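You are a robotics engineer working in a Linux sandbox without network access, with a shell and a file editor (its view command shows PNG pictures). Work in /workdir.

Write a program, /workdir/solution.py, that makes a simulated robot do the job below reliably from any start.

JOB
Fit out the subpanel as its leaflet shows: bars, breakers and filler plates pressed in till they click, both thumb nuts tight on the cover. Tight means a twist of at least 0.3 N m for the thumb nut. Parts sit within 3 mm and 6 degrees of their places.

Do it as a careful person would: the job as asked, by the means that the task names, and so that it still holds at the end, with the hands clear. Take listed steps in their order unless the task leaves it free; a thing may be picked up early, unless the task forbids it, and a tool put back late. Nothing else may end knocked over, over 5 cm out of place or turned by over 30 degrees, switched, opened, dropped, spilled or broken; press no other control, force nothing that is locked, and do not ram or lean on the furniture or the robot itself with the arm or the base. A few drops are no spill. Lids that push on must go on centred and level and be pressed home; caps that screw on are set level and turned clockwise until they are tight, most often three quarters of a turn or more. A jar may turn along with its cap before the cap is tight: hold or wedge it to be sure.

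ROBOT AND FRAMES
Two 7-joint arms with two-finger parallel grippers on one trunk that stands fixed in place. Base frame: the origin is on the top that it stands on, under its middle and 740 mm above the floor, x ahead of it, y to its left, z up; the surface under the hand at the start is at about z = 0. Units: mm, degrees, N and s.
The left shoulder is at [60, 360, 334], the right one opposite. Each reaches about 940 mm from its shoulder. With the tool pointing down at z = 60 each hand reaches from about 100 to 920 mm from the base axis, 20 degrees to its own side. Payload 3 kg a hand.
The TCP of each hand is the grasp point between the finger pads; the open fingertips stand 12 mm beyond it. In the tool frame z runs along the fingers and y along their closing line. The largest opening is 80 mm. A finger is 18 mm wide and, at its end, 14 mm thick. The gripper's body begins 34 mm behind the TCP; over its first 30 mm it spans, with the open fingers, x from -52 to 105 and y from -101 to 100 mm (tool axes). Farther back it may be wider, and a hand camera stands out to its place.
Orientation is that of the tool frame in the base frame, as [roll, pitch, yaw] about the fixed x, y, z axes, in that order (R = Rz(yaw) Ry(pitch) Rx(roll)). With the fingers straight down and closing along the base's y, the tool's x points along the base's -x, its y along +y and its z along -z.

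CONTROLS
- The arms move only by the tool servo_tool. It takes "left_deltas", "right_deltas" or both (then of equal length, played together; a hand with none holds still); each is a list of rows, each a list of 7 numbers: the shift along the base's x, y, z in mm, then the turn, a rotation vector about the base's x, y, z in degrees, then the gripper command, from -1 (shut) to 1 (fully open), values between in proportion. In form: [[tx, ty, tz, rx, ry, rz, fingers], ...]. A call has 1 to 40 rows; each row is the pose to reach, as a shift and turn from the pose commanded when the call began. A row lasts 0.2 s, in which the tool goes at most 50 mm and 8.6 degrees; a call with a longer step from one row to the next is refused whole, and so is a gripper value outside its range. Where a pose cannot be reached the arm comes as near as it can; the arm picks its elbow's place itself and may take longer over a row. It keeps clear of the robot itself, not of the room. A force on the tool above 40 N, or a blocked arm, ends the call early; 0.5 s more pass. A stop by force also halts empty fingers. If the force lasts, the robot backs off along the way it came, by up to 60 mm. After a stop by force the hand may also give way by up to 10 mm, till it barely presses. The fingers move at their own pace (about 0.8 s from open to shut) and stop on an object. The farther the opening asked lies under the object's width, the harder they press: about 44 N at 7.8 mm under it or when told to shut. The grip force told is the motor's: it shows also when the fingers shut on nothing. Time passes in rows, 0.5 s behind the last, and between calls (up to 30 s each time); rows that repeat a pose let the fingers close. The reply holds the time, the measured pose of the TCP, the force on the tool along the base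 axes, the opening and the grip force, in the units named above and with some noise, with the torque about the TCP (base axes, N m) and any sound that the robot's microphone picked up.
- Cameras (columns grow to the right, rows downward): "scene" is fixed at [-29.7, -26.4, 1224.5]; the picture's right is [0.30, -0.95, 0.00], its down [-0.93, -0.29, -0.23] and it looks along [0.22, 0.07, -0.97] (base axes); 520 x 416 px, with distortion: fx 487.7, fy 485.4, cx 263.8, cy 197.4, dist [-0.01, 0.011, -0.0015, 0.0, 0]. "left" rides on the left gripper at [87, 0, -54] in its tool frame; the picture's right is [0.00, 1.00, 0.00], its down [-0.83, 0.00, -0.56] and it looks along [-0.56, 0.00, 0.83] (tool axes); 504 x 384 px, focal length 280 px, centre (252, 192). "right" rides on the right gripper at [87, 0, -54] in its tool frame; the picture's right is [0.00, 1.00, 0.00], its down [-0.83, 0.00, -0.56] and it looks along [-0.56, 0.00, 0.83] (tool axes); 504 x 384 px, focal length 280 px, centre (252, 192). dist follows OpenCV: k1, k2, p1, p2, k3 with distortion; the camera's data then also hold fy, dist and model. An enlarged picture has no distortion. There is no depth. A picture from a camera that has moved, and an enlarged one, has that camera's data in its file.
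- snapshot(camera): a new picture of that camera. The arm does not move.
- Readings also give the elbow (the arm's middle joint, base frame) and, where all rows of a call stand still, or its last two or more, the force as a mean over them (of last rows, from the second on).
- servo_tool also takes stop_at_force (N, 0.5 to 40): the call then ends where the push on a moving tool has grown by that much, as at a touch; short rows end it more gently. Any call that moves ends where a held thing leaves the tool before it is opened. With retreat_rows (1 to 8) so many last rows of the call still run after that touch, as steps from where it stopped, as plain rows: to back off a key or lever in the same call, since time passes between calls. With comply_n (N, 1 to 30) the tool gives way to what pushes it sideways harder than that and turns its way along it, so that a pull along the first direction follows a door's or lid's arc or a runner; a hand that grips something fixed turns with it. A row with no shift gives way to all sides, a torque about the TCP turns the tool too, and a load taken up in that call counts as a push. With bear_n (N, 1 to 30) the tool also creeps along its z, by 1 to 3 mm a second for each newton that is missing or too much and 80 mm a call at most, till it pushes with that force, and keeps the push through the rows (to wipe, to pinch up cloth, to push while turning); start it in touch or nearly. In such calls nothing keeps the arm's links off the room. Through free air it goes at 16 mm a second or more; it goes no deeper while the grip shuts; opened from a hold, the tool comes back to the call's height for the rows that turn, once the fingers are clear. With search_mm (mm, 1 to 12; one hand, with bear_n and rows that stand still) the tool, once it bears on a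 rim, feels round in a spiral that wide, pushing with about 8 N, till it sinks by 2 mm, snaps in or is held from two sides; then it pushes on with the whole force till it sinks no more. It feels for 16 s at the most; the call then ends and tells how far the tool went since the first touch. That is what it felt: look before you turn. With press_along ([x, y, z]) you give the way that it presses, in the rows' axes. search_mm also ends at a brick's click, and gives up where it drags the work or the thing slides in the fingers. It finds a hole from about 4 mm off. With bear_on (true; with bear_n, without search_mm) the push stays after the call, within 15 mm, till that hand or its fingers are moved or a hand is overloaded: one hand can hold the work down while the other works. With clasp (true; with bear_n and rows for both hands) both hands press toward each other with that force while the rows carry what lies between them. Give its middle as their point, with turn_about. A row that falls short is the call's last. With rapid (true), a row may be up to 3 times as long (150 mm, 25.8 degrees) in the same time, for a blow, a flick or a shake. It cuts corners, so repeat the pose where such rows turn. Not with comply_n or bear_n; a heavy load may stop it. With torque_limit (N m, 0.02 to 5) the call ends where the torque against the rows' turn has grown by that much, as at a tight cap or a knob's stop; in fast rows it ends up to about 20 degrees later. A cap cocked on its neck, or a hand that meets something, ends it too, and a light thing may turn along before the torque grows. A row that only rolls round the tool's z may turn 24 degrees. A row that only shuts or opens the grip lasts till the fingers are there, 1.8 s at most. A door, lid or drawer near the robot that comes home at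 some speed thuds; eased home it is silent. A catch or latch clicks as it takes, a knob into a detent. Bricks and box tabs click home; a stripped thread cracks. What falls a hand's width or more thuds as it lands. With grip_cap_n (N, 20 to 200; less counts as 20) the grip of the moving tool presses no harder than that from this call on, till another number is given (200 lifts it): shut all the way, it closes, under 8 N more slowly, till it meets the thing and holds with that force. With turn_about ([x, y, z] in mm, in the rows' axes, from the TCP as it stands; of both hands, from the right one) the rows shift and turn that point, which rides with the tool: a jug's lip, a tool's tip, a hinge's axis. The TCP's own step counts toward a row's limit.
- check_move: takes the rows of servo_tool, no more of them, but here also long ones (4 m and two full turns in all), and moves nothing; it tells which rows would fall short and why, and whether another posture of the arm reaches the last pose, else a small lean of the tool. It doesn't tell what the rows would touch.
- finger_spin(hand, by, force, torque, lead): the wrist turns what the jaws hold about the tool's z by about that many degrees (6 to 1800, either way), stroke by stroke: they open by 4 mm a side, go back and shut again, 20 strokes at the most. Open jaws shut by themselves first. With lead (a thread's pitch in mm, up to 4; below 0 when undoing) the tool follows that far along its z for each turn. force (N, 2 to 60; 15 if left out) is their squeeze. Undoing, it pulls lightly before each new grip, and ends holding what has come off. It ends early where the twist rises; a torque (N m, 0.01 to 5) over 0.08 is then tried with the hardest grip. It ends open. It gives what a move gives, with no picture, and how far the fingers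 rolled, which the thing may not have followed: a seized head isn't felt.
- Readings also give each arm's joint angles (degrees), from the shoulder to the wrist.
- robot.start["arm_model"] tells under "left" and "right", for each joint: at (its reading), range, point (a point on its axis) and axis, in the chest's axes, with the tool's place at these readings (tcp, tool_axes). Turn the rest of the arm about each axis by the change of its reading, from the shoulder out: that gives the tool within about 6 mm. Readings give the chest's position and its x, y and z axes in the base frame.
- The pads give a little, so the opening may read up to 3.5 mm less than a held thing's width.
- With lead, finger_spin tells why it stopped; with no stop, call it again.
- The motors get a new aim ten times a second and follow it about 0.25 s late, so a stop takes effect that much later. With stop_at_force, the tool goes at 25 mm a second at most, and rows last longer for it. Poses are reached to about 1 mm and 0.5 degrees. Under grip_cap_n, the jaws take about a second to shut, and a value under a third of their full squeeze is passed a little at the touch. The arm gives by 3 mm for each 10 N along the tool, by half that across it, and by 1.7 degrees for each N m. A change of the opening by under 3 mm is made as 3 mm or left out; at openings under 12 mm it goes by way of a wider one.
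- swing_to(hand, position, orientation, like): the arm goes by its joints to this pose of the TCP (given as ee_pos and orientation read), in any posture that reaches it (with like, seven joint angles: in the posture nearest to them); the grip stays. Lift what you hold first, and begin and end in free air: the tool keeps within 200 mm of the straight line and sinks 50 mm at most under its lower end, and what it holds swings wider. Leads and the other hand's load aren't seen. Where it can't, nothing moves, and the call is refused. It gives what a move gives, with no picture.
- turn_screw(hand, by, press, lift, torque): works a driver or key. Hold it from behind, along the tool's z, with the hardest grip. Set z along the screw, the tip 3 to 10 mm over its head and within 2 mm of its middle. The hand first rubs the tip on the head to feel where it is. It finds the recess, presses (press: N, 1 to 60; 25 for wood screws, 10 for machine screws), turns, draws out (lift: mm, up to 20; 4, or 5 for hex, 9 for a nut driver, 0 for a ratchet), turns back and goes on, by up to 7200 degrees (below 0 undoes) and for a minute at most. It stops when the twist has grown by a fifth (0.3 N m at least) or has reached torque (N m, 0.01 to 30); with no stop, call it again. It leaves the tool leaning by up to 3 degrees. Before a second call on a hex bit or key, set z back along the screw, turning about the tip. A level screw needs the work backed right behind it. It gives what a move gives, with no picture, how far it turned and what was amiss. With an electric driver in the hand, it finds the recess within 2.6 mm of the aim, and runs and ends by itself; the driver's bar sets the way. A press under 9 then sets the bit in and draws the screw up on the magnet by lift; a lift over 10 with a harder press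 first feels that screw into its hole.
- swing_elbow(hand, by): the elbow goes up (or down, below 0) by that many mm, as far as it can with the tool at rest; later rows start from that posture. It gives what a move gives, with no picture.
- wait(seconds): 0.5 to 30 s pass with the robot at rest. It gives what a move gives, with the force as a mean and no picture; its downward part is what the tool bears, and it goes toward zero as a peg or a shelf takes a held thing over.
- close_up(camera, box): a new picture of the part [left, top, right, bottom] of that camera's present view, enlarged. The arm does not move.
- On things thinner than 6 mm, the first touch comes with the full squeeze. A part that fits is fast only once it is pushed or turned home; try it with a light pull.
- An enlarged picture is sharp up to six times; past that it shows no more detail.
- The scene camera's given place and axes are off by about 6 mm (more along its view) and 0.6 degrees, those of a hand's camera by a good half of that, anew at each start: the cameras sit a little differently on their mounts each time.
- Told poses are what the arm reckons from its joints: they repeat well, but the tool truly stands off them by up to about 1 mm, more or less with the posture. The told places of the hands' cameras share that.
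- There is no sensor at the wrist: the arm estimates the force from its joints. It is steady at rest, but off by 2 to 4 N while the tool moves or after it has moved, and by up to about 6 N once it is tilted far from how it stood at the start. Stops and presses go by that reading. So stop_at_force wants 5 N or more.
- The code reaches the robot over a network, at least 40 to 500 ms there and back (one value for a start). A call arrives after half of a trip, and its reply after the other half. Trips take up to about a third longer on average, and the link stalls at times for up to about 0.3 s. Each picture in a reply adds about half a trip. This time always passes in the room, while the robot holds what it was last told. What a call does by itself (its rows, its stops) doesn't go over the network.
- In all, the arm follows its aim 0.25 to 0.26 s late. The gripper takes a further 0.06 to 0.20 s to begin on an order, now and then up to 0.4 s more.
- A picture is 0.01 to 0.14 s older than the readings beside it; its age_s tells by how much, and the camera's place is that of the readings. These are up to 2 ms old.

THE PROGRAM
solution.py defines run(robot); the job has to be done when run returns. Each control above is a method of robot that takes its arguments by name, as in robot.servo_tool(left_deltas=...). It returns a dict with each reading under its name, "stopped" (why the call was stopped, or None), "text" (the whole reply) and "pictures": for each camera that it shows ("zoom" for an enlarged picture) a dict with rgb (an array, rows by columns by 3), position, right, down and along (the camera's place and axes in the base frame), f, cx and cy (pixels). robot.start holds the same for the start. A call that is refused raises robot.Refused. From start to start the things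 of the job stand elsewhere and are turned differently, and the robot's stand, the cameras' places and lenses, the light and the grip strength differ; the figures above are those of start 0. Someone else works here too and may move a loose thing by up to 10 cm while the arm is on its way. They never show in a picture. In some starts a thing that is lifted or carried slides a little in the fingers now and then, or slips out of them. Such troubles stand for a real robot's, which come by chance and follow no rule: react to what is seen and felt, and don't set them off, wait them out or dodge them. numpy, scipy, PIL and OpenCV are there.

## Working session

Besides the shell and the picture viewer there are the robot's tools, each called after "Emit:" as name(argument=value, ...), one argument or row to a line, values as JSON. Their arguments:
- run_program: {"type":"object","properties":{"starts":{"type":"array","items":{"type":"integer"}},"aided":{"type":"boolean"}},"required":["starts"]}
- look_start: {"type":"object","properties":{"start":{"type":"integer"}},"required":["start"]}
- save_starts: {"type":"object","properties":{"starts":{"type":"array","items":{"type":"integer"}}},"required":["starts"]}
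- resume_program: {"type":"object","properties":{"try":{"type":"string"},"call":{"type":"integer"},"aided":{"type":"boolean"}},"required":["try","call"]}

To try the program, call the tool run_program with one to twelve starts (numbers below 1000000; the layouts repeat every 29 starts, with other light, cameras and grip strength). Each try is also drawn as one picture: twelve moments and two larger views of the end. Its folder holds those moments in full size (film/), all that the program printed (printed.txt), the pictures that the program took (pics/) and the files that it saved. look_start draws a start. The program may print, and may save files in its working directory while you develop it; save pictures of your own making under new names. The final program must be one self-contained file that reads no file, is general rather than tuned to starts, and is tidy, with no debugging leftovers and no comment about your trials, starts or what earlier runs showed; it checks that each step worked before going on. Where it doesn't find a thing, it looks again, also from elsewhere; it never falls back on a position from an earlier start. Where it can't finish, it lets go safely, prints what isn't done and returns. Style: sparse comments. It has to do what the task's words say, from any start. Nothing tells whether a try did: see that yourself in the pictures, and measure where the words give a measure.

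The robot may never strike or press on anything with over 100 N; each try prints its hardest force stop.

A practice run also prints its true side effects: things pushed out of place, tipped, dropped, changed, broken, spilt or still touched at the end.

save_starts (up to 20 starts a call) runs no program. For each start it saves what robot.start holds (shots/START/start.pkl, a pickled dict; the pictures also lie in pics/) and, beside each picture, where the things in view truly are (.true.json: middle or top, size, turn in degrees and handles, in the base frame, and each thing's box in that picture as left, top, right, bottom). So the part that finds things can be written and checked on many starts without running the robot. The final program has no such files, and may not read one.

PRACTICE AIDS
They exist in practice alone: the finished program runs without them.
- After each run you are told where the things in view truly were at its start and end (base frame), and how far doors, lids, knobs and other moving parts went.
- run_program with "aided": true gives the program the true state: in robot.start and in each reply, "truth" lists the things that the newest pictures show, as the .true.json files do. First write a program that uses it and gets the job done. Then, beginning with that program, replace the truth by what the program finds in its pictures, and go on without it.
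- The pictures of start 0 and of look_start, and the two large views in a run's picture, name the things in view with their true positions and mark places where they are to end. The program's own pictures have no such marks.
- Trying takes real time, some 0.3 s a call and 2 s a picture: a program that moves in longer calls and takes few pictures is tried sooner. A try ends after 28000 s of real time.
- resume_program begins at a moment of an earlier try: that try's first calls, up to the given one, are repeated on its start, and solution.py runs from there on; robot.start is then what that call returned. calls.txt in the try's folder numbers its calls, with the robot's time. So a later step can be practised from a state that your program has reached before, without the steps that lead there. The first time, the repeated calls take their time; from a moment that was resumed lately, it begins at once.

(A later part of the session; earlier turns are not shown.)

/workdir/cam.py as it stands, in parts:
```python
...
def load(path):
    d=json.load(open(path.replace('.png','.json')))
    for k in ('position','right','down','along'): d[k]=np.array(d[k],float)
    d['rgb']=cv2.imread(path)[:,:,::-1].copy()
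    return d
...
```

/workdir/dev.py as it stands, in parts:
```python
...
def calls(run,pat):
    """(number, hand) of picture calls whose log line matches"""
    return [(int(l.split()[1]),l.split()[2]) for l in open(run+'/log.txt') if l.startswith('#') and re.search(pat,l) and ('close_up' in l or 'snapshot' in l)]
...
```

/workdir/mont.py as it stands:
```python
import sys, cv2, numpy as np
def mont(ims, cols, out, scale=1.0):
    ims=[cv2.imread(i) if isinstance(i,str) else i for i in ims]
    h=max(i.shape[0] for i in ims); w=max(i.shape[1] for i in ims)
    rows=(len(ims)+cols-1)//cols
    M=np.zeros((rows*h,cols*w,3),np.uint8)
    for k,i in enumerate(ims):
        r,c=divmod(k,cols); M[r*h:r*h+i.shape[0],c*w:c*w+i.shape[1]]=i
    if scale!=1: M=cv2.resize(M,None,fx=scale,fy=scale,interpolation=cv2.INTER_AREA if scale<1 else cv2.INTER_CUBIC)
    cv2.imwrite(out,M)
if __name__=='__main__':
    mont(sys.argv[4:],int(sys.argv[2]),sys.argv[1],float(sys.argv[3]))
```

```bash
cd /workdir && cat > tmp/barcheck2.py <<'E'
import sys, json, numpy as np, cv2
sys.path.insert(0,'/workdir')
from mont import mont
def proj(c,p):
    d=np.array(p)-c['position']; z=d@np.array(c['along'])
    return np.array([c['cx']+c['f']*(d@np.array(c['right']))/z, c['cy']+c.get('fy',c['f'])*(d@np.array(c['down']))/z])
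ims=[]
for s,py,names in [(402,200,['683_zoom','740_zoom','755_zoom']),(404,200,['571_zoom','650_zoom','748_zoom']),(408,100,['537_zoom','560_zoom','781_zoom']),(409,200,['702_zoom','772_zoom','786_zoom'])]:
    for n in names:
        b=f'runs/054_start{s}/pics/{n}'; c=json.load(open(b+'.json')); im=cv2.imread(b+'.png')
        for dy in (66,-66):
            u,v=proj(c,(273,py+dy,48)); cv2.drawMarker(im,(int(u),int(v)),(255,0,255),cv2.MARKER_CROSS,14,1)
        im=cv2.resize(im,(504,384)); cv2.putText(im,f'{s} {n}',(5,18),0,0.6,(0,255,255),2); ims.append(im)
mont(ims,3,'tmp/bars054.png')
E
python3 tmp/barcheck2.py
```

```text
(no output)
```

View /workdir/tmp/bars054.png

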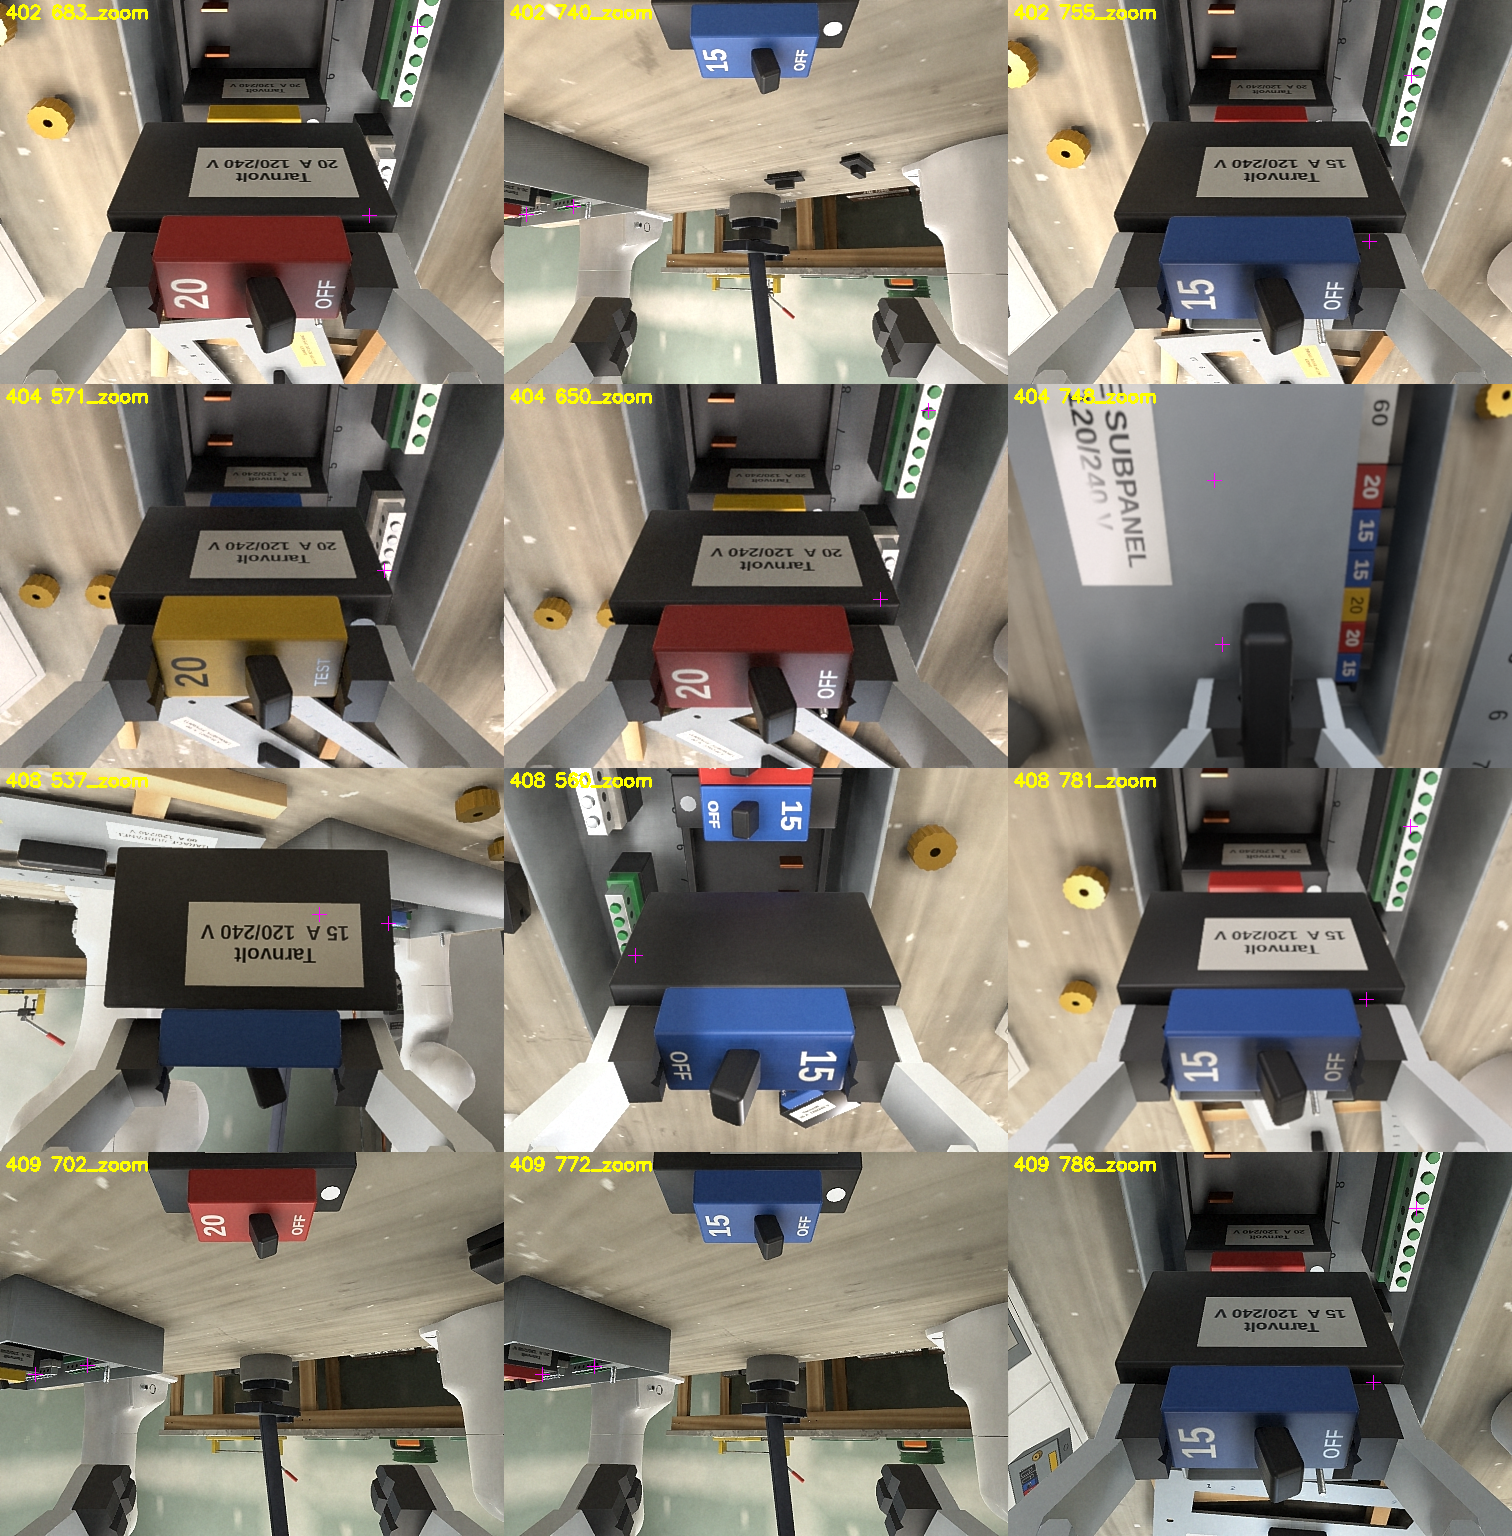

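```bash
cd /workdir; cmp solution.py bak/final052.py && echo same; cat runs/054_start4*/calls.txt | awk '{$1="";$2="";$3="";print}' | sort | uniq -c | sort -rn | head -30; grep -n "def check_load" -A40 solution.py | head -90; grep -n "def account" -A45 solution.py; cat src/x_dev*
```

```text
same
   6313    servo_tool
   2354    close_up
   1952    swing_to
   1455    wait
    352    snapshot
1652:    def check_load(self, arm):
1653-        if arm.load and arm.width < 4:
1654-            part, arm.load = arm.held, None
1655-            self.doubts.append(part)
1656-            raise Setback(f"the {part.name} slipped out of the fingers")
1657-
1658-    def gauge(self, arm):
1659-        """Measures how the load sits in the fingers; tells whether it could."""
1660-        self.check_load(arm)
1661-        view = arm.look(arm.held.middle, 1.6 * arm.load.shape.radius + 30)
1662-        tool = view.fingers.pose
1663-
1664-        def trial(sink, pitch, x, slack=(20, 0.5, 20, 0.3, 20, 0.1)):
1665-            part = arm.load.at(above(tool, -sink) @ shift(x) @ turn(Y, pitch) @ arm.load.pose)
1666-            part.pose, part.trust = fit(part, [view], self.things, slack, (4, 3, 2, 1.2, 0.8), tool)
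1667-            return part
1668-
1669-        def outline(part):
1670-            return cv2.contourArea(cv2.convexHull(view.project(apply(part.pose, part.shape.corners)).astype(np.float32)))
1671-
1672-        def merit(part):
1673-            step = between(inverse(arm.load.pose), inverse(part.pose) @ tool)
1674-            doubt = np.sqrt(np.linalg.norm(step / (1, 1, 1, 2, 2, 2))) / 25 + max(0, 1 - outline(part) / outline(arm.held)) / 3
1675-            return part.trust + agreement(view, part, self.things)[0] / 2 - doubt
1676-
1677-        best = trial(0, 0, 0, (1, 0.5, 0.3, 0.3, 0.1, 0.1))
1678-        if best.trust < 0.75:
1679-            slides = (*itertools.product((0, 7), (0, -10, 10, -20, 20), (0,)), (0, 0, -5), (0, 0, 5), (-7, 0, 0))
1680-            best = max([best] + [trial(*slide) for slide in slides], key=merit)
1681-        if best.trust > 0.55:
1682-            arm.load.pose = inverse(tool) @ best.pose
1683-        arm.grasp = Grasp(inverse(arm.load.pose), arm.grasp.width, sure=best.trust > 0.55)
1684-        return arm.grasp.sure
1685-
1686-    def seize(self, arm, part, grasp):
1687-        """Shuts the jaws and makes the part the arm's load, if it is then felt between them."""
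1688-        opening = arm.opening
1689-        arm.grip(0)
1690-        if grasp.width - 6 < arm.width < grasp.width + 4:
1691-            arm.load, arm.grasp, arm.tries = part.at(inverse(grasp.pose)), grasp, 0
1692-        else:
1347:    def account(self, name):
1348-        """Looks again wherever something went amiss, and all over if no part of this name is known."""
1349-        if self.missing()["cover"] and (self.doubts or name == "cover"):
1350-            self.find_cover()
1351-        doubts, self.doubts = self.doubts, []
1352-        for part in doubts:
1353-            self.take_stock(part.middle, 340)
1354-            if part.name in KEY_PAINTS and self.missing()[part.name]:
1355-                self.search_on(part.middle + 110 * np.array([X, Y, -X, -Y]))
1356-                self.find_tumbled(part)
1357-        if not self.named(name) and self.searches < 6:
1358-            self.searches += 1
1359-            self.search_on(np.array(LOOKOUTS + FAR_LOOKOUTS) + CHANCE.uniform(-60, 60, 2))
1360-            self.find_tumbled(Thing(name, self.panel.pose @ shift(CHANCE.uniform(-100, 100))))
1361-        if not self.named(name):
1362-            raise Setback(f"no {name} was found")
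1363-
1364-
1365-# ---------------------------------------------------------------- grasps
1366-
1367-HOVER, MOST_LEAN = 100.0, 55.0
1368-SKEWS, FLAT_LEANS = (-15, 15, -30, 30, -45, 45), (-49, 49)
1369-COST = operator.attrgetter("cost")
1370-
1371-
1372-@dataclass(eq=False)
1373-class Grasp:
1374-    """The tool's pose in a part's frame; jaws that come down askew turn the part till they have the `square` grasp."""
1375-    pose: np.ndarray
1376-    width: float
1377-    cost: float = 0.0
1378-    sure: bool = True
1379-    square: "Grasp" = None
1380-
1381-    def opening(self, spare):
1382-        return min(80, round(self.width + spare))
1383-
1384-
1385-@dataclass
1386-class Hold:
1387-    """A grasp that an arm can take on a part at a pose."""
1388-    cost: float
1389-    arm: Arm
1390-    grasp: Grasp
1391-    pose: np.ndarray
1392-


import time, pickle, traceback, sys
LOG=open('log.txt','w')
def log(*a):
    with np.printoptions(precision=2,suppress=True,linewidth=200): print(*[round(float(x),2) if isinstance(x,(float,np.floating)) else x for x in a],file=LOG,flush=True)
def v6(T): return between(np.eye(4),T)
PICS=open('pics.pkl','wb'); TRUTH={}; NCALL=[0]
NAMES={'white neutral bar':'white bar','green ground bar':'green bar','white main breaker':'main breaker','subpanel cover':'cover','cover rest':'rest','subpanel leaflet':'leaflet'}
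_call=Arm.call
def _logged(s,control,**a):
    NCALL[0]+=1
    who='<'.join(f.name for f in traceback.extract_stack()[-2:-5:-1])
    try: r=_call(s,control,**a); NCALL[0]+='left the tool' in (r['stopped'] or '')
    except Setback as e:
        log('#',NCALL[0],s.hand[0],who,'REFUSED',e,s.joints.tolist(),np.round(a.get('like',0),1).tolist(),s.other.joints.tolist()); NCALL[0]-=1; raise
    if control in('snapshot','close_up'):
        TRUTH['last']=r.get('truth',[])
        pickle.dump(dict(n=NCALL[0],who=who,hand=s.hand,truth=TRUTH['last'],error=s.eye.error,bench=s.eye.bench,width=s.width,joints=s.joints,things=[(t.name,t.pose,t.shape.blocks if t.name=='panel' else None) for t in s.things[5:]],load=s.load and (s.load.name,s.load.pose)),PICS); PICS.flush()
        for t in r.get('truth',[]): TRUTH[(NAMES.get(t['name'],t['name']),tuple(t['centre']))]=t
        log('#',NCALL[0],s.hand[0],who,control)
    else:
        ex=[l for l in r['text'].split('\n') if l and not l.startswith(('t:','left_','right_','chest','left joints','right joints'))]
        log('#',NCALL[0],s.hand[0],who,r.get('t'),s.reading('ee_pos'),'F',s.reading('wrist_force'),'w',s.width,*(('T',s.reading('wrist_torque'),s.joints.round()) if 'screw_on' in who else ()),{k:v for k,v in a.items() if not k.endswith('deltas') and k not in('hand','position','orientation','like')} or '',*ex)
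    return r
Arm.call=_logged
def spy(owner,name,show):
    f=getattr(owner,name) if owner else globals()[name]
    def g(*a,**k):
        t=time.process_time(); r=f(*a,**k); log('  ',name,f'{time.process_time()-t:.1f}s',*show(r,*a)); return r
    if owner: setattr(owner,name,g)
    else: globals()[name]=g
def th(t): return (t.name,t.middle,'z',t.pose[:3,2],'x',t.pose[:3,0],t.trust) if t else (None,)
spy(None,'locate',lambda r,v,n,s,*a:(n,np.array(s),'->',*th(r)))
spy(None,'tumbled',lambda r,*a:th(r))
spy(Room,'best_fit',lambda r,*a:th(r))
spy(Room,'calibrate',lambda r,s,arm:(v6(arm.eye.error),v6(r)))
def dump(room,f='world.pkl'):
    pickle.dump(dict(things=[(t.name,t.pose,t.shape.blocks if t.name=="panel" else None) for t in room.things[5:]],wanted=room.wanted,doubts=[(t.name,t.pose) for t in room.doubts],eyes=[(a.eye.error,a.eye.bench) for a in room.arms],loads=[a.load and (a.load.name,a.load.pose,a.grasp.width) for a in room.arms],truth=TRUTH),open(f,'wb'))
def audit(room):
    seen=set()
    for t in room.things[6:]:
        c=[(np.linalg.norm((t.middle-k[1])[:2]),k) for k in TRUTH if k!='last' and k[0]==t.name]
        d,k=min(c) if c else (999,None)
        tilt=np.degrees(np.arccos(np.clip(t.pose[2,2],-1,1)))
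        if d<15: seen.add(k)
        if t.name!='leaflet': log('AUDIT','ok' if d<6 and abs(tilt-TRUTH[k]['tilt'])<3 else 'BAD',t.name,t.middle,d,tilt,k and TRUTH[k]['tilt'],t.trust)
    for k in TRUTH:
        if k!='last' and k[0] in KEY_PAINTS and k not in seen: log('AUDIT MISSED',k)
_fit=fit; SHARES=[]
def fit(*a,**k):
    r=_fit(*a,**k); SHARES.append(r[1]); return r
_gauge=Handler.gauge
def gauge(s,arm): SHARES.clear(); return _gauge(s,arm)
Handler.gauge=gauge
spy(Handler,'gauge',lambda r,s,arm:(r,SHARES[0],max(SHARES),*(gr(arm.grasp)[1:] if arm.load else ())))
_route=Arm.route
def route(s,goal,m=25.0):
    if m<25: log('TIGHTROUTE',s.hand,m)
    try: return _route(s,goal,m)
    except Setback: log('NOROUTE',s.hand,s.joints.tolist(),goal.round(1).tolist(),s.other.joints.tolist()); raise
Arm.route=route
def restore(room,w):
    room.things+=[Thing(n,p,f and Shape(*f) or None) for n,p,f in w['things']]; room.panel=room.named('panel')[0]
    if 'wanted' in w: room.wanted=w['wanted']; room.doubts=[Thing(*d) for d in w.get('doubts',[]) if len(d)==2]
    for a,(e,b),l in zip(room.arms,w['eyes'],w['loads']): a.eye.error=e; a.eye.bench=b; a.load=l and Thing(*l[:2]); a.grasp=l and Grasp(inverse(l[1]),l[2]); a.opening=0 if l else a.width
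def pre(owner,name,show):
    f=getattr(owner,name)
    def g(*a,**k):
        log('>>',name,*show(*a)); return f(*a,**k)
    setattr(owner,name,g)
def gr(g): return (g.width,g.pose[:3,3],g.pose[:3,2])
pre(Handler,'pick',lambda s,h,p:(p.name,p.middle,h.arm.hand,h.cost,*gr(h.grasp)))
pre(Handler,'hand_over',lambda s,a,g:gr(g))
pre(Handler,'set_down',lambda s,a,p:(p[:3,3],p[:3,2]))
pre(Fitter,'seat',lambda s,p,pl:(p.arm.load.name,p.arm.hand,p.cost,(p.pose@p.grasp.pose)[:3,0]))
pre(Handler,'drag',lambda s,p,h,q:(p.name,p.middle,h.arm.hand,h.cost,(p.at(q[-1]).middle-p.middle)[:2],between(h.pose,q[-1])[5],*gr(h.grasp)))
pre(Room,'take_stock',lambda s,p,*a:(np.array(p[:2]),list(s.missing()) if len(s.missing())<3 else ''))
pre(Fitter,'press_again',lambda s,p:(p.name,p.middle,s.unlatched()))
pre(Fitter,'put_in',lambda s,n,p:(n,'call',NCALL[0],'t',s.left.readings['t']))
_adv=Fitter.advance
def advance(s,*a):
    try: return _adv(s,*a)
    except Setback as e: log('SETBACK',NCALL[0],e); raise
    finally: dump(s,f'w{NCALL[0]}.pkl')
Fitter.advance=advance
_gb=Room.get_bearings
def get_bearings(s): _gb(s); audit(s) if TRUTH.get('last') else 0; dump(s); dump(s,f'w{NCALL[0]}.pkl')
Room.get_bearings=get_bearings
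_run=run
def run(robot):
    try: _run(robot)
    except Exception: log('CRASH',*[l for l in traceback.format_exc().split('\n') if '~~' not in l][-6:]); print('CRASH')
    log('END cpu',time.process_time(),'calls',NCALL[0])
_init=Room.__init__
def init(s,robot,*a):
    if robot.start['t']>0:
        s0=pickle.load(open('/workdir/shots/0/start.pkl','rb')); robot.start['pictures']=s0['pictures']; robot.start.setdefault('arm_model',s0['arm_model'])
    _init(s,robot,*a)
Room.__init__=init
def resume(run,n):
    NCALL[0]=n; w=pickle.load(open(f'/workdir/runs/{run}/w{n}.pkl','rb'))
    done=STEPS[:14-sum(w['wanted'].values())]; del STEPS[:len(done)]
    def gb(s):
        restore(s,w); s.latched=[Thing(n,s.panel.pose@shift(*p)) for n,p in done if n.split()[-1] in PRESS_SPOTS]; s.sounds['snap']=len(s.latched)
    Room.get_bearings=gb
```

```bash
cd /workdir && grep -n "    def call" -A32 solution.py; grep -n '"wait"\|"snapshot"' solution.py; grep -n "doubts.append\|doubts +=" -B3 -A2 solution.py | head -120
```

```text
958:    def call(self, control, **arguments):
959-        try:
960-            reply = getattr(self.robot, control)(**arguments)
961-        except self.robot.Refused as refusal:
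962-            raise Refusal(f"{control} was refused: {refusal}") from refusal
963-        self.readings.update(reply)
964-        self.sounds.update(re.findall(r"\w+", " ".join(re.findall("heard:(.*)", reply["text"]))))
965-        if "would meet" in reply["text"]:
966-            self.refused.append(self.goal)
967-        if "left the tool" in (reply["stopped"] or ""):
968-            self.readings.update(self.robot.wait(seconds=1.5))
969-        return reply
970-
971-    def room(self, joints, others=PARKS, working=False):
972-        """Clearance of each posture from the things, the arm itself and the other arm in the best of its given postures.
973-
974-        A working hand may come near the things, so only the links are then kept from them."""
975-        tools, balls = self.chain.body(joints)
976-        carried = [Thing("hand", np.eye(4), gripper(round(self.width)))] + ([self.load] if self.load and not working else [])
977-
978-        def from_balls(middles, radii):
979-            local = (middles - tools[:, None, :3, 3]) @ tools[:, :3, :3]
980-            return [(thing.distance(local) - radii).min(1) for thing in carried]
981-
982-        def from_things(things):
983-            return [] if working else [gaps(tools @ thing.pose, thing.shape, things) for thing in carried]
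984-
985-        def from_other(posture):
986-            (tool,), (theirs,) = self.other.chain.body(posture)
987-            hand, load = Thing("hand", tool, gripper(round(self.other.width))), self.other.load
988-            shoulder = theirs[:2].mean(0) + np.outer((-160, 160, 0), unit(theirs[1] - theirs[0]))
989-            return np.min([(np.linalg.norm(balls[:, :, None] - theirs, axis=3) - Chain.RADII[:, None] - Chain.RADII).min((1, 2)) - GUARD,
990-                           (np.linalg.norm(balls[:, -1:] - shoulder, axis=2) - WRIST_GUARDS).min(1),
1104:        self.call("wait", seconds=0.5)
1154:            return View(self.call("snapshot", camera=self.hand)["pictures"][self.hand], self.eye, self.width)
1200-
1201-    def forget(self, part):
1202-        self.things.remove(part)
1203:        self.doubts.append(part)
1204-
1205-    def face(self, point, distance, **ways):
--
1652-    def check_load(self, arm):
1653-        if arm.load and arm.width < 4:
1654-            part, arm.load = arm.held, None
1655:            self.doubts.append(part)
1656-            raise Setback(f"the {part.name} slipped out of the fingers")
1657-
--
1710-                arm.feel(tool, 2)
1711-            self.things.remove(part)
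1712-            if stopped or not self.seize(arm, part, grasp.square or grasp):
1713:                self.doubts.append(part)
1714-                raise Setback(f"the {part.name} was missed")
1715-            if grasp.width > arm.grasp.width + 8:
1716:                self.doubts.append(self.release(arm))
1717-            if apart(tool, standoff(tool))[0] > 10:
1718-                arm.move(above(standoff(tool), 8), 5)
--
1727-            tool = squared(part) @ press.grasp.pose
1728-            arm.grip(press.grasp.width)
1729-            if arm.feel(above(tool, 8)) or not arm.feel(above(tool, -6), 1.5, 7):
1730:                self.doubts.append(part)
1731-                raise Setback(f"the {part.name} was missed")
1732-            arm.feel(above(arm.pose, -3), 1, 20)
--
1878-        for _ in range(25):
1879-            arm.grip(0)
1880-            if arm.width < 20:
1881:                self.doubts.append(nut)
1882-                raise Setback("the thumb nut came off its stud")
1883-            stopped = arm.twist(STROKE, torque_limit=TIGHT) if stops < 3 else arm.twist(60, torque_limit=FIRM)
```

```bash
cd /workdir && cat > tmp/late.py <<'E'
import glob
for d in sorted(glob.glob('runs/054_start*')):
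    L=[l.split() for l in open(d+'/calls.txt')]
    L=[(int(l[0]),float(l[1]),l[3]) for l in L if len(l)>3]
    first=next(n for n,t,c in L if c=='servo_tool')
    snaps=[n for n,t,c in L if c=='snapshot' and n>first]
    waits=[L[i][0] for i in range(1,len(L)) if L[i][2]=='wait' and L[i-1][2]!='swing_to']
    print(d[-3:],'first servo',first,'late snapshots',snaps,'lone waits',waits)
E
python3 tmp/late.py
```

```text
400 first servo 65 late snapshots [67, 74, 80, 85, 91, 97, 103, 109, 118, 128, 136, 144, 149, 157, 161, 164, 183, 291, 412, 543, 562, 1027] lone waits [66, 73, 90, 102, 180, 287, 484, 539, 801, 1021]
401 first servo 60 late snapshots [62, 68, 73, 79, 85, 90, 99, 109, 117, 124, 133, 141, 144, 147, 181, 195] lone waits [61, 78, 746, 947]
402 first servo 60 late snapshots [62, 68, 73, 79, 85, 90, 99, 107, 115, 124, 134, 145, 148, 151, 189, 358, 404, 469, 928] lone waits [61, 78, 263, 354, 465, 542, 687, 713, 725]
403 first servo 60 late snapshots [62, 68, 73, 79, 85, 90, 99, 110, 118, 126, 133, 141, 144, 147, 192, 239, 450, 494, 512, 535, 672] lone waits [61, 78, 235, 443, 488, 554, 660, 668, 676, 745, 771, 784, 1048]
404 first servo 60 late snapshots [62, 68, 73, 79, 85, 90, 101, 112, 119, 127, 133, 141, 144, 147, 167, 228, 304, 648] lone waits [61, 78, 96, 301, 431, 642, 666, 690]
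405 first servo 60 late snapshots [62, 68, 73, 79, 85, 90, 99, 109, 115, 126, 133, 138, 141, 144, 217, 276] lone waits [61, 78, 477, 697, 710]
406 first servo 60 late snapshots [62, 68, 73, 79, 85, 90, 99, 104, 114, 122, 130, 138, 141, 144] lone waits [61, 78, 381, 648, 663, 702]
407 first servo 60 late snapshots [62, 68, 73, 79, 85, 90, 99, 109, 115, 122, 128, 138, 141, 144, 180, 309] lone waits [61, 78, 832, 871]
408 first servo 76 late snapshots [78, 84, 89, 94, 99, 105, 111, 124, 134, 139, 147, 153, 162, 166, 169] lone waits [77, 104, 114, 119, 342, 388, 404, 737, 937, 981]
409 first servo 60 late snapshots [62, 68, 73, 79, 85, 90, 99, 107, 114, 122, 129, 136, 139, 142, 280, 807] lone waits [61, 78, 672, 743, 757, 803]
410 first servo 171 late snapshots [379, 384, 389, 394, 397, 547, 639] lone waits [254, 376, 543, 631, 716, 930, 1035]
411 first servo 60 late snapshots [62, 68, 73, 79, 85, 90, 99, 107, 116, 125, 132, 141, 144, 147, 335, 375, 418, 981] lone waits [61, 78, 331, 374, 380, 525, 630, 730, 974]
```

```bash
cd /workdir && sed -n 1098,1106p solution.py; cat > tmp/late2.py <<'E'
import glob, numpy as np
for d in sorted(glob.glob('runs/054_start*')):
    L=[l.split() for l in open(d+'/calls.txt')]
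    L=[(int(l[0]),float(l[1]),l[3]) for l in L if len(l)>3]
    base=np.median([L[i][1]-L[i-1][1] for i in range(1,len(L)) if L[i][2]=='wait' and L[i-1][2]=='swing_to'])
    long=[(L[i][0],L[i-1][2],round(L[i][1]-L[i-1][1]-base,1),[c[0] for c in L[i+1:i+14] if c[2]=='snapshot']) for i in range(1,len(L)) if L[i][2]=='wait' and L[i][1]-L[i-1][1]-base>0.6]
    print(d[-3:],round(base,2),long)
E
python3 tmp/late2.py
```

```text
        for stop in stops:
            self.swing(stop)
        folded = joints[3] > SWING_FOLD
        self.swing(last, None if folded else pose)
        if folded and self.move(pose, 12):
            raise Setback(f"the {self.hand} arm cannot fold so far")
        self.call("wait", seconds=0.5)

    def park(self, posture=PARKS[0]):
400 1.1 [(180, 'servo_tool', np.float64(1.0), [183]), (287, 'servo_tool', np.float64(0.9), [291]), (539, 'servo_tool', np.float64(0.9), [543]), (559, 'swing_to', np.float64(1.0), [562]), (1021, 'servo_tool', np.float64(1.0), [1027])]
401 1.3 []
402 1.1 [(354, 'servo_tool', np.float64(1.0), [358]), (398, 'swing_to', np.float64(0.9), [404]), (465, 'servo_tool', np.float64(1.0), [469]), (925, 'swing_to', np.float64(1.0), [928])]
403 1.4 [(235, 'servo_tool', np.float64(1.0), [239]), (443, 'servo_tool', np.float64(1.0), [450]), (488, 'servo_tool', np.float64(1.0), [494]), (529, 'swing_to', np.float64(1.0), [535]), (668, 'servo_tool', np.float64(1.0), [672]), (1048, 'servo_tool', np.float64(0.9), [])]
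404 1.2 [(301, 'servo_tool', np.float64(1.0), [304]), (642, 'servo_tool', np.float64(1.0), [648])]
405 1.4 []
406 1.3 []
407 1.3 []
408 1.3 []
409 1.1 [(277, 'swing_to', np.float64(0.9), [280]), (803, 'servo_tool', np.float64(1.0), [807])]
410 1.2 [(376, 'servo_tool', np.float64(1.1), [379, 384, 389]), (543, 'servo_tool', np.float64(1.0), [547]), (631, 'servo_tool', np.float64(1.0), [639])]
411 1.2 [(331, 'servo_tool', np.float64(1.0), [335]), (415, 'swing_to', np.float64(1.0), [418]), (974, 'servo_tool', np.float64(1.0), [981])]
```

```bash
cd /workdir; cat > tmp/slips.py <<'E'
import sys, glob, os, cv2, numpy as np
sys.path.insert(0,'/workdir')
from mont import mont
ims=[]
for d in sorted(glob.glob('runs/054_start*')):
    L=[l.split() for l in open(d+'/calls.txt')]
    L=[(int(l[0]),float(l[1]),l[3]) for l in L if len(l)>3]
    base=np.median([L[i][1]-L[i-1][1] for i in range(1,len(L)) if L[i][2]=='wait' and L[i-1][2]=='swing_to'])
    calls=[c for c in L if c[2] in('snapshot','close_up')]
    pics=sorted([p for p in glob.glob(d+'/pics/*.png') if not os.path.basename(p).startswith('000')],key=lambda n:int(os.path.basename(n).split('_')[0]))
    assert len(calls)==len(pics),(d,len(calls),len(pics))
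    for i in range(1,len(L)):
        if L[i][2]=='wait' and L[i][1]-L[i-1][1]-base>0.6:
            k=next(k for k,c in enumerate(calls) if c[0]>L[i][0])
            if calls[k][2]=='snapshot' and k+1<len(calls) and calls[k+1][2]=='close_up' and calls[k+1][0]-calls[k][0]<6: k+=1
            im=cv2.resize(cv2.imread(pics[k]),(300,228)); cv2.putText(im,f'{d[-3:]} @{L[i][0]} {os.path.basename(pics[k])[:-4]}',(4,16),0,0.5,(0,0,255),2); ims.append(im)
print(len(ims)); mont(ims,5,'tmp/slips054.png')
E
python3 tmp/slips.py; sed -n 1035,1082p runs/054_start403/calls.txt | tr '\n' ';'
```

```text
25
1035 2491.4 s close_up;1036 2495.0 s servo_tool;1037 2497.7 s servo_tool;1038 2501.8 s servo_tool;1039 2502.9 s servo_tool;1040 2504.9 s servo_tool;1041 2507.8 s servo_tool;1042 2508.2 s close_up;1043 2515.4 s swing_to;1044 2518.2 s swing_to;1045 2519.6 s wait;1046 2520.0 s close_up;1047 2525.1 s servo_tool;1048 2527.4 s wait;1049 2527.8 s close_up;1050 2532.1 s servo_tool;1051 2533.6 s servo_tool;1052 2534.7 s servo_tool;1053 2537.4 s servo_tool;1054 2539.1 s servo_tool;1055 2539.5 s close_up;1056 2542.4 s swing_to;1057 2543.8 s wait;1058 2545.1 s servo_tool;1059 2545.5 s close_up;1060 2547.9 s servo_tool;1061 2550.4 s servo_tool;1062 2554.7 s servo_tool;1063 2556.4 s servo_tool;1064 2559.3 s servo_tool;1065 2559.7 s close_up;1066 2562.6 s swing_to;1067 2564.0 s wait;1068 2564.4 s close_up;1069 2567.0 s servo_tool;1070 2570.5 s servo_tool;1071 2570.9 s close_up;1072 2573.2 s servo_tool;1073 2576.3 s servo_tool;1074 2580.1 s servo_tool;1075 2582.0 s servo_tool;1076 2584.9 s servo_tool;1077 2588.3 s swing_to;1078 2589.7 s wait;1079 2593.0 s swing_to;1080 2596.2 s swing_to;1081 2597.6 s wait;
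```

View /workdir/tmp/slips054.png

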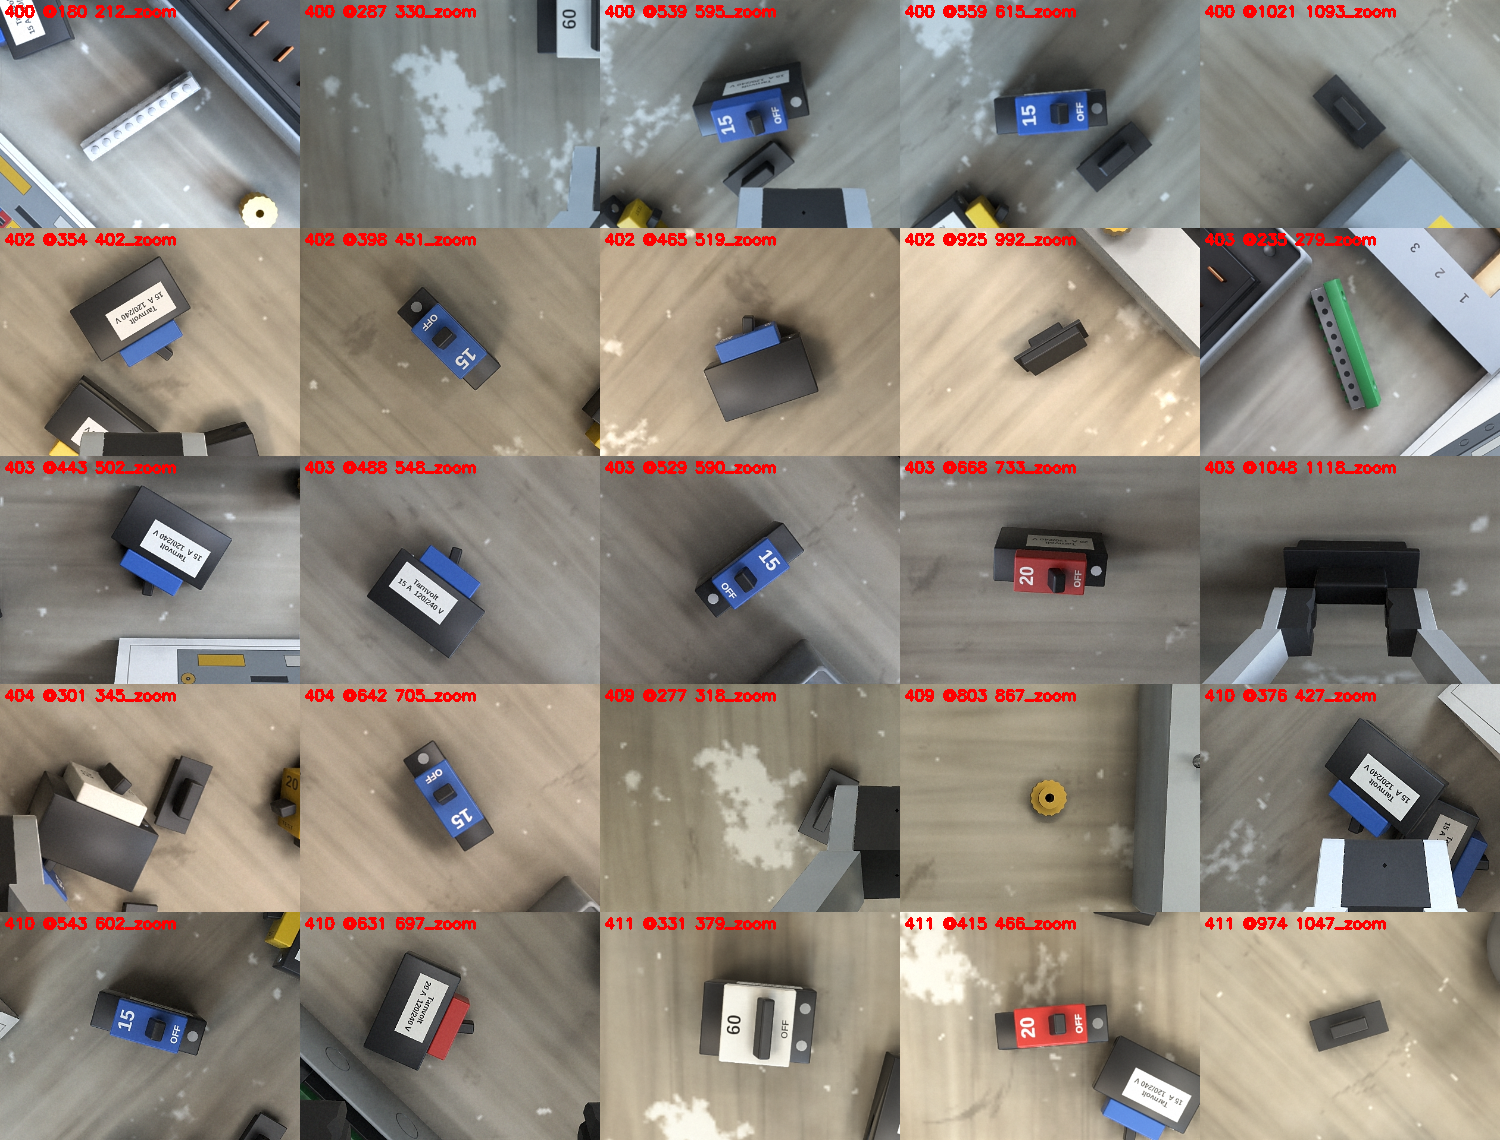

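```bash
cd /workdir; cmp solution.py runs/054_start411/solution.py && echo "same file as the one tried"; python3 -m py_compile solution.py && echo compiles; grep -nE "\bopen\(|pickle|np\.load|imread|imwrite|truth|sleep" solution.py; grep -n "^import\|^from\|print(" solution.py
```

```text
same file as the one tried
compiles
2:import collections
3:import contextlib
4:import functools
5:import itertools
6:import operator
7:import re
8:from dataclasses import dataclass, field
10:import cv2
11:import numpy as np
12:from scipy.sparse.csgraph import dijkstra
13:from scipy.spatial.transform import Rotation
2058:    print(f"Not done: {'; '.join(fitter.faults)}." if fitter.faults else "The subpanel is fitted out.")
```

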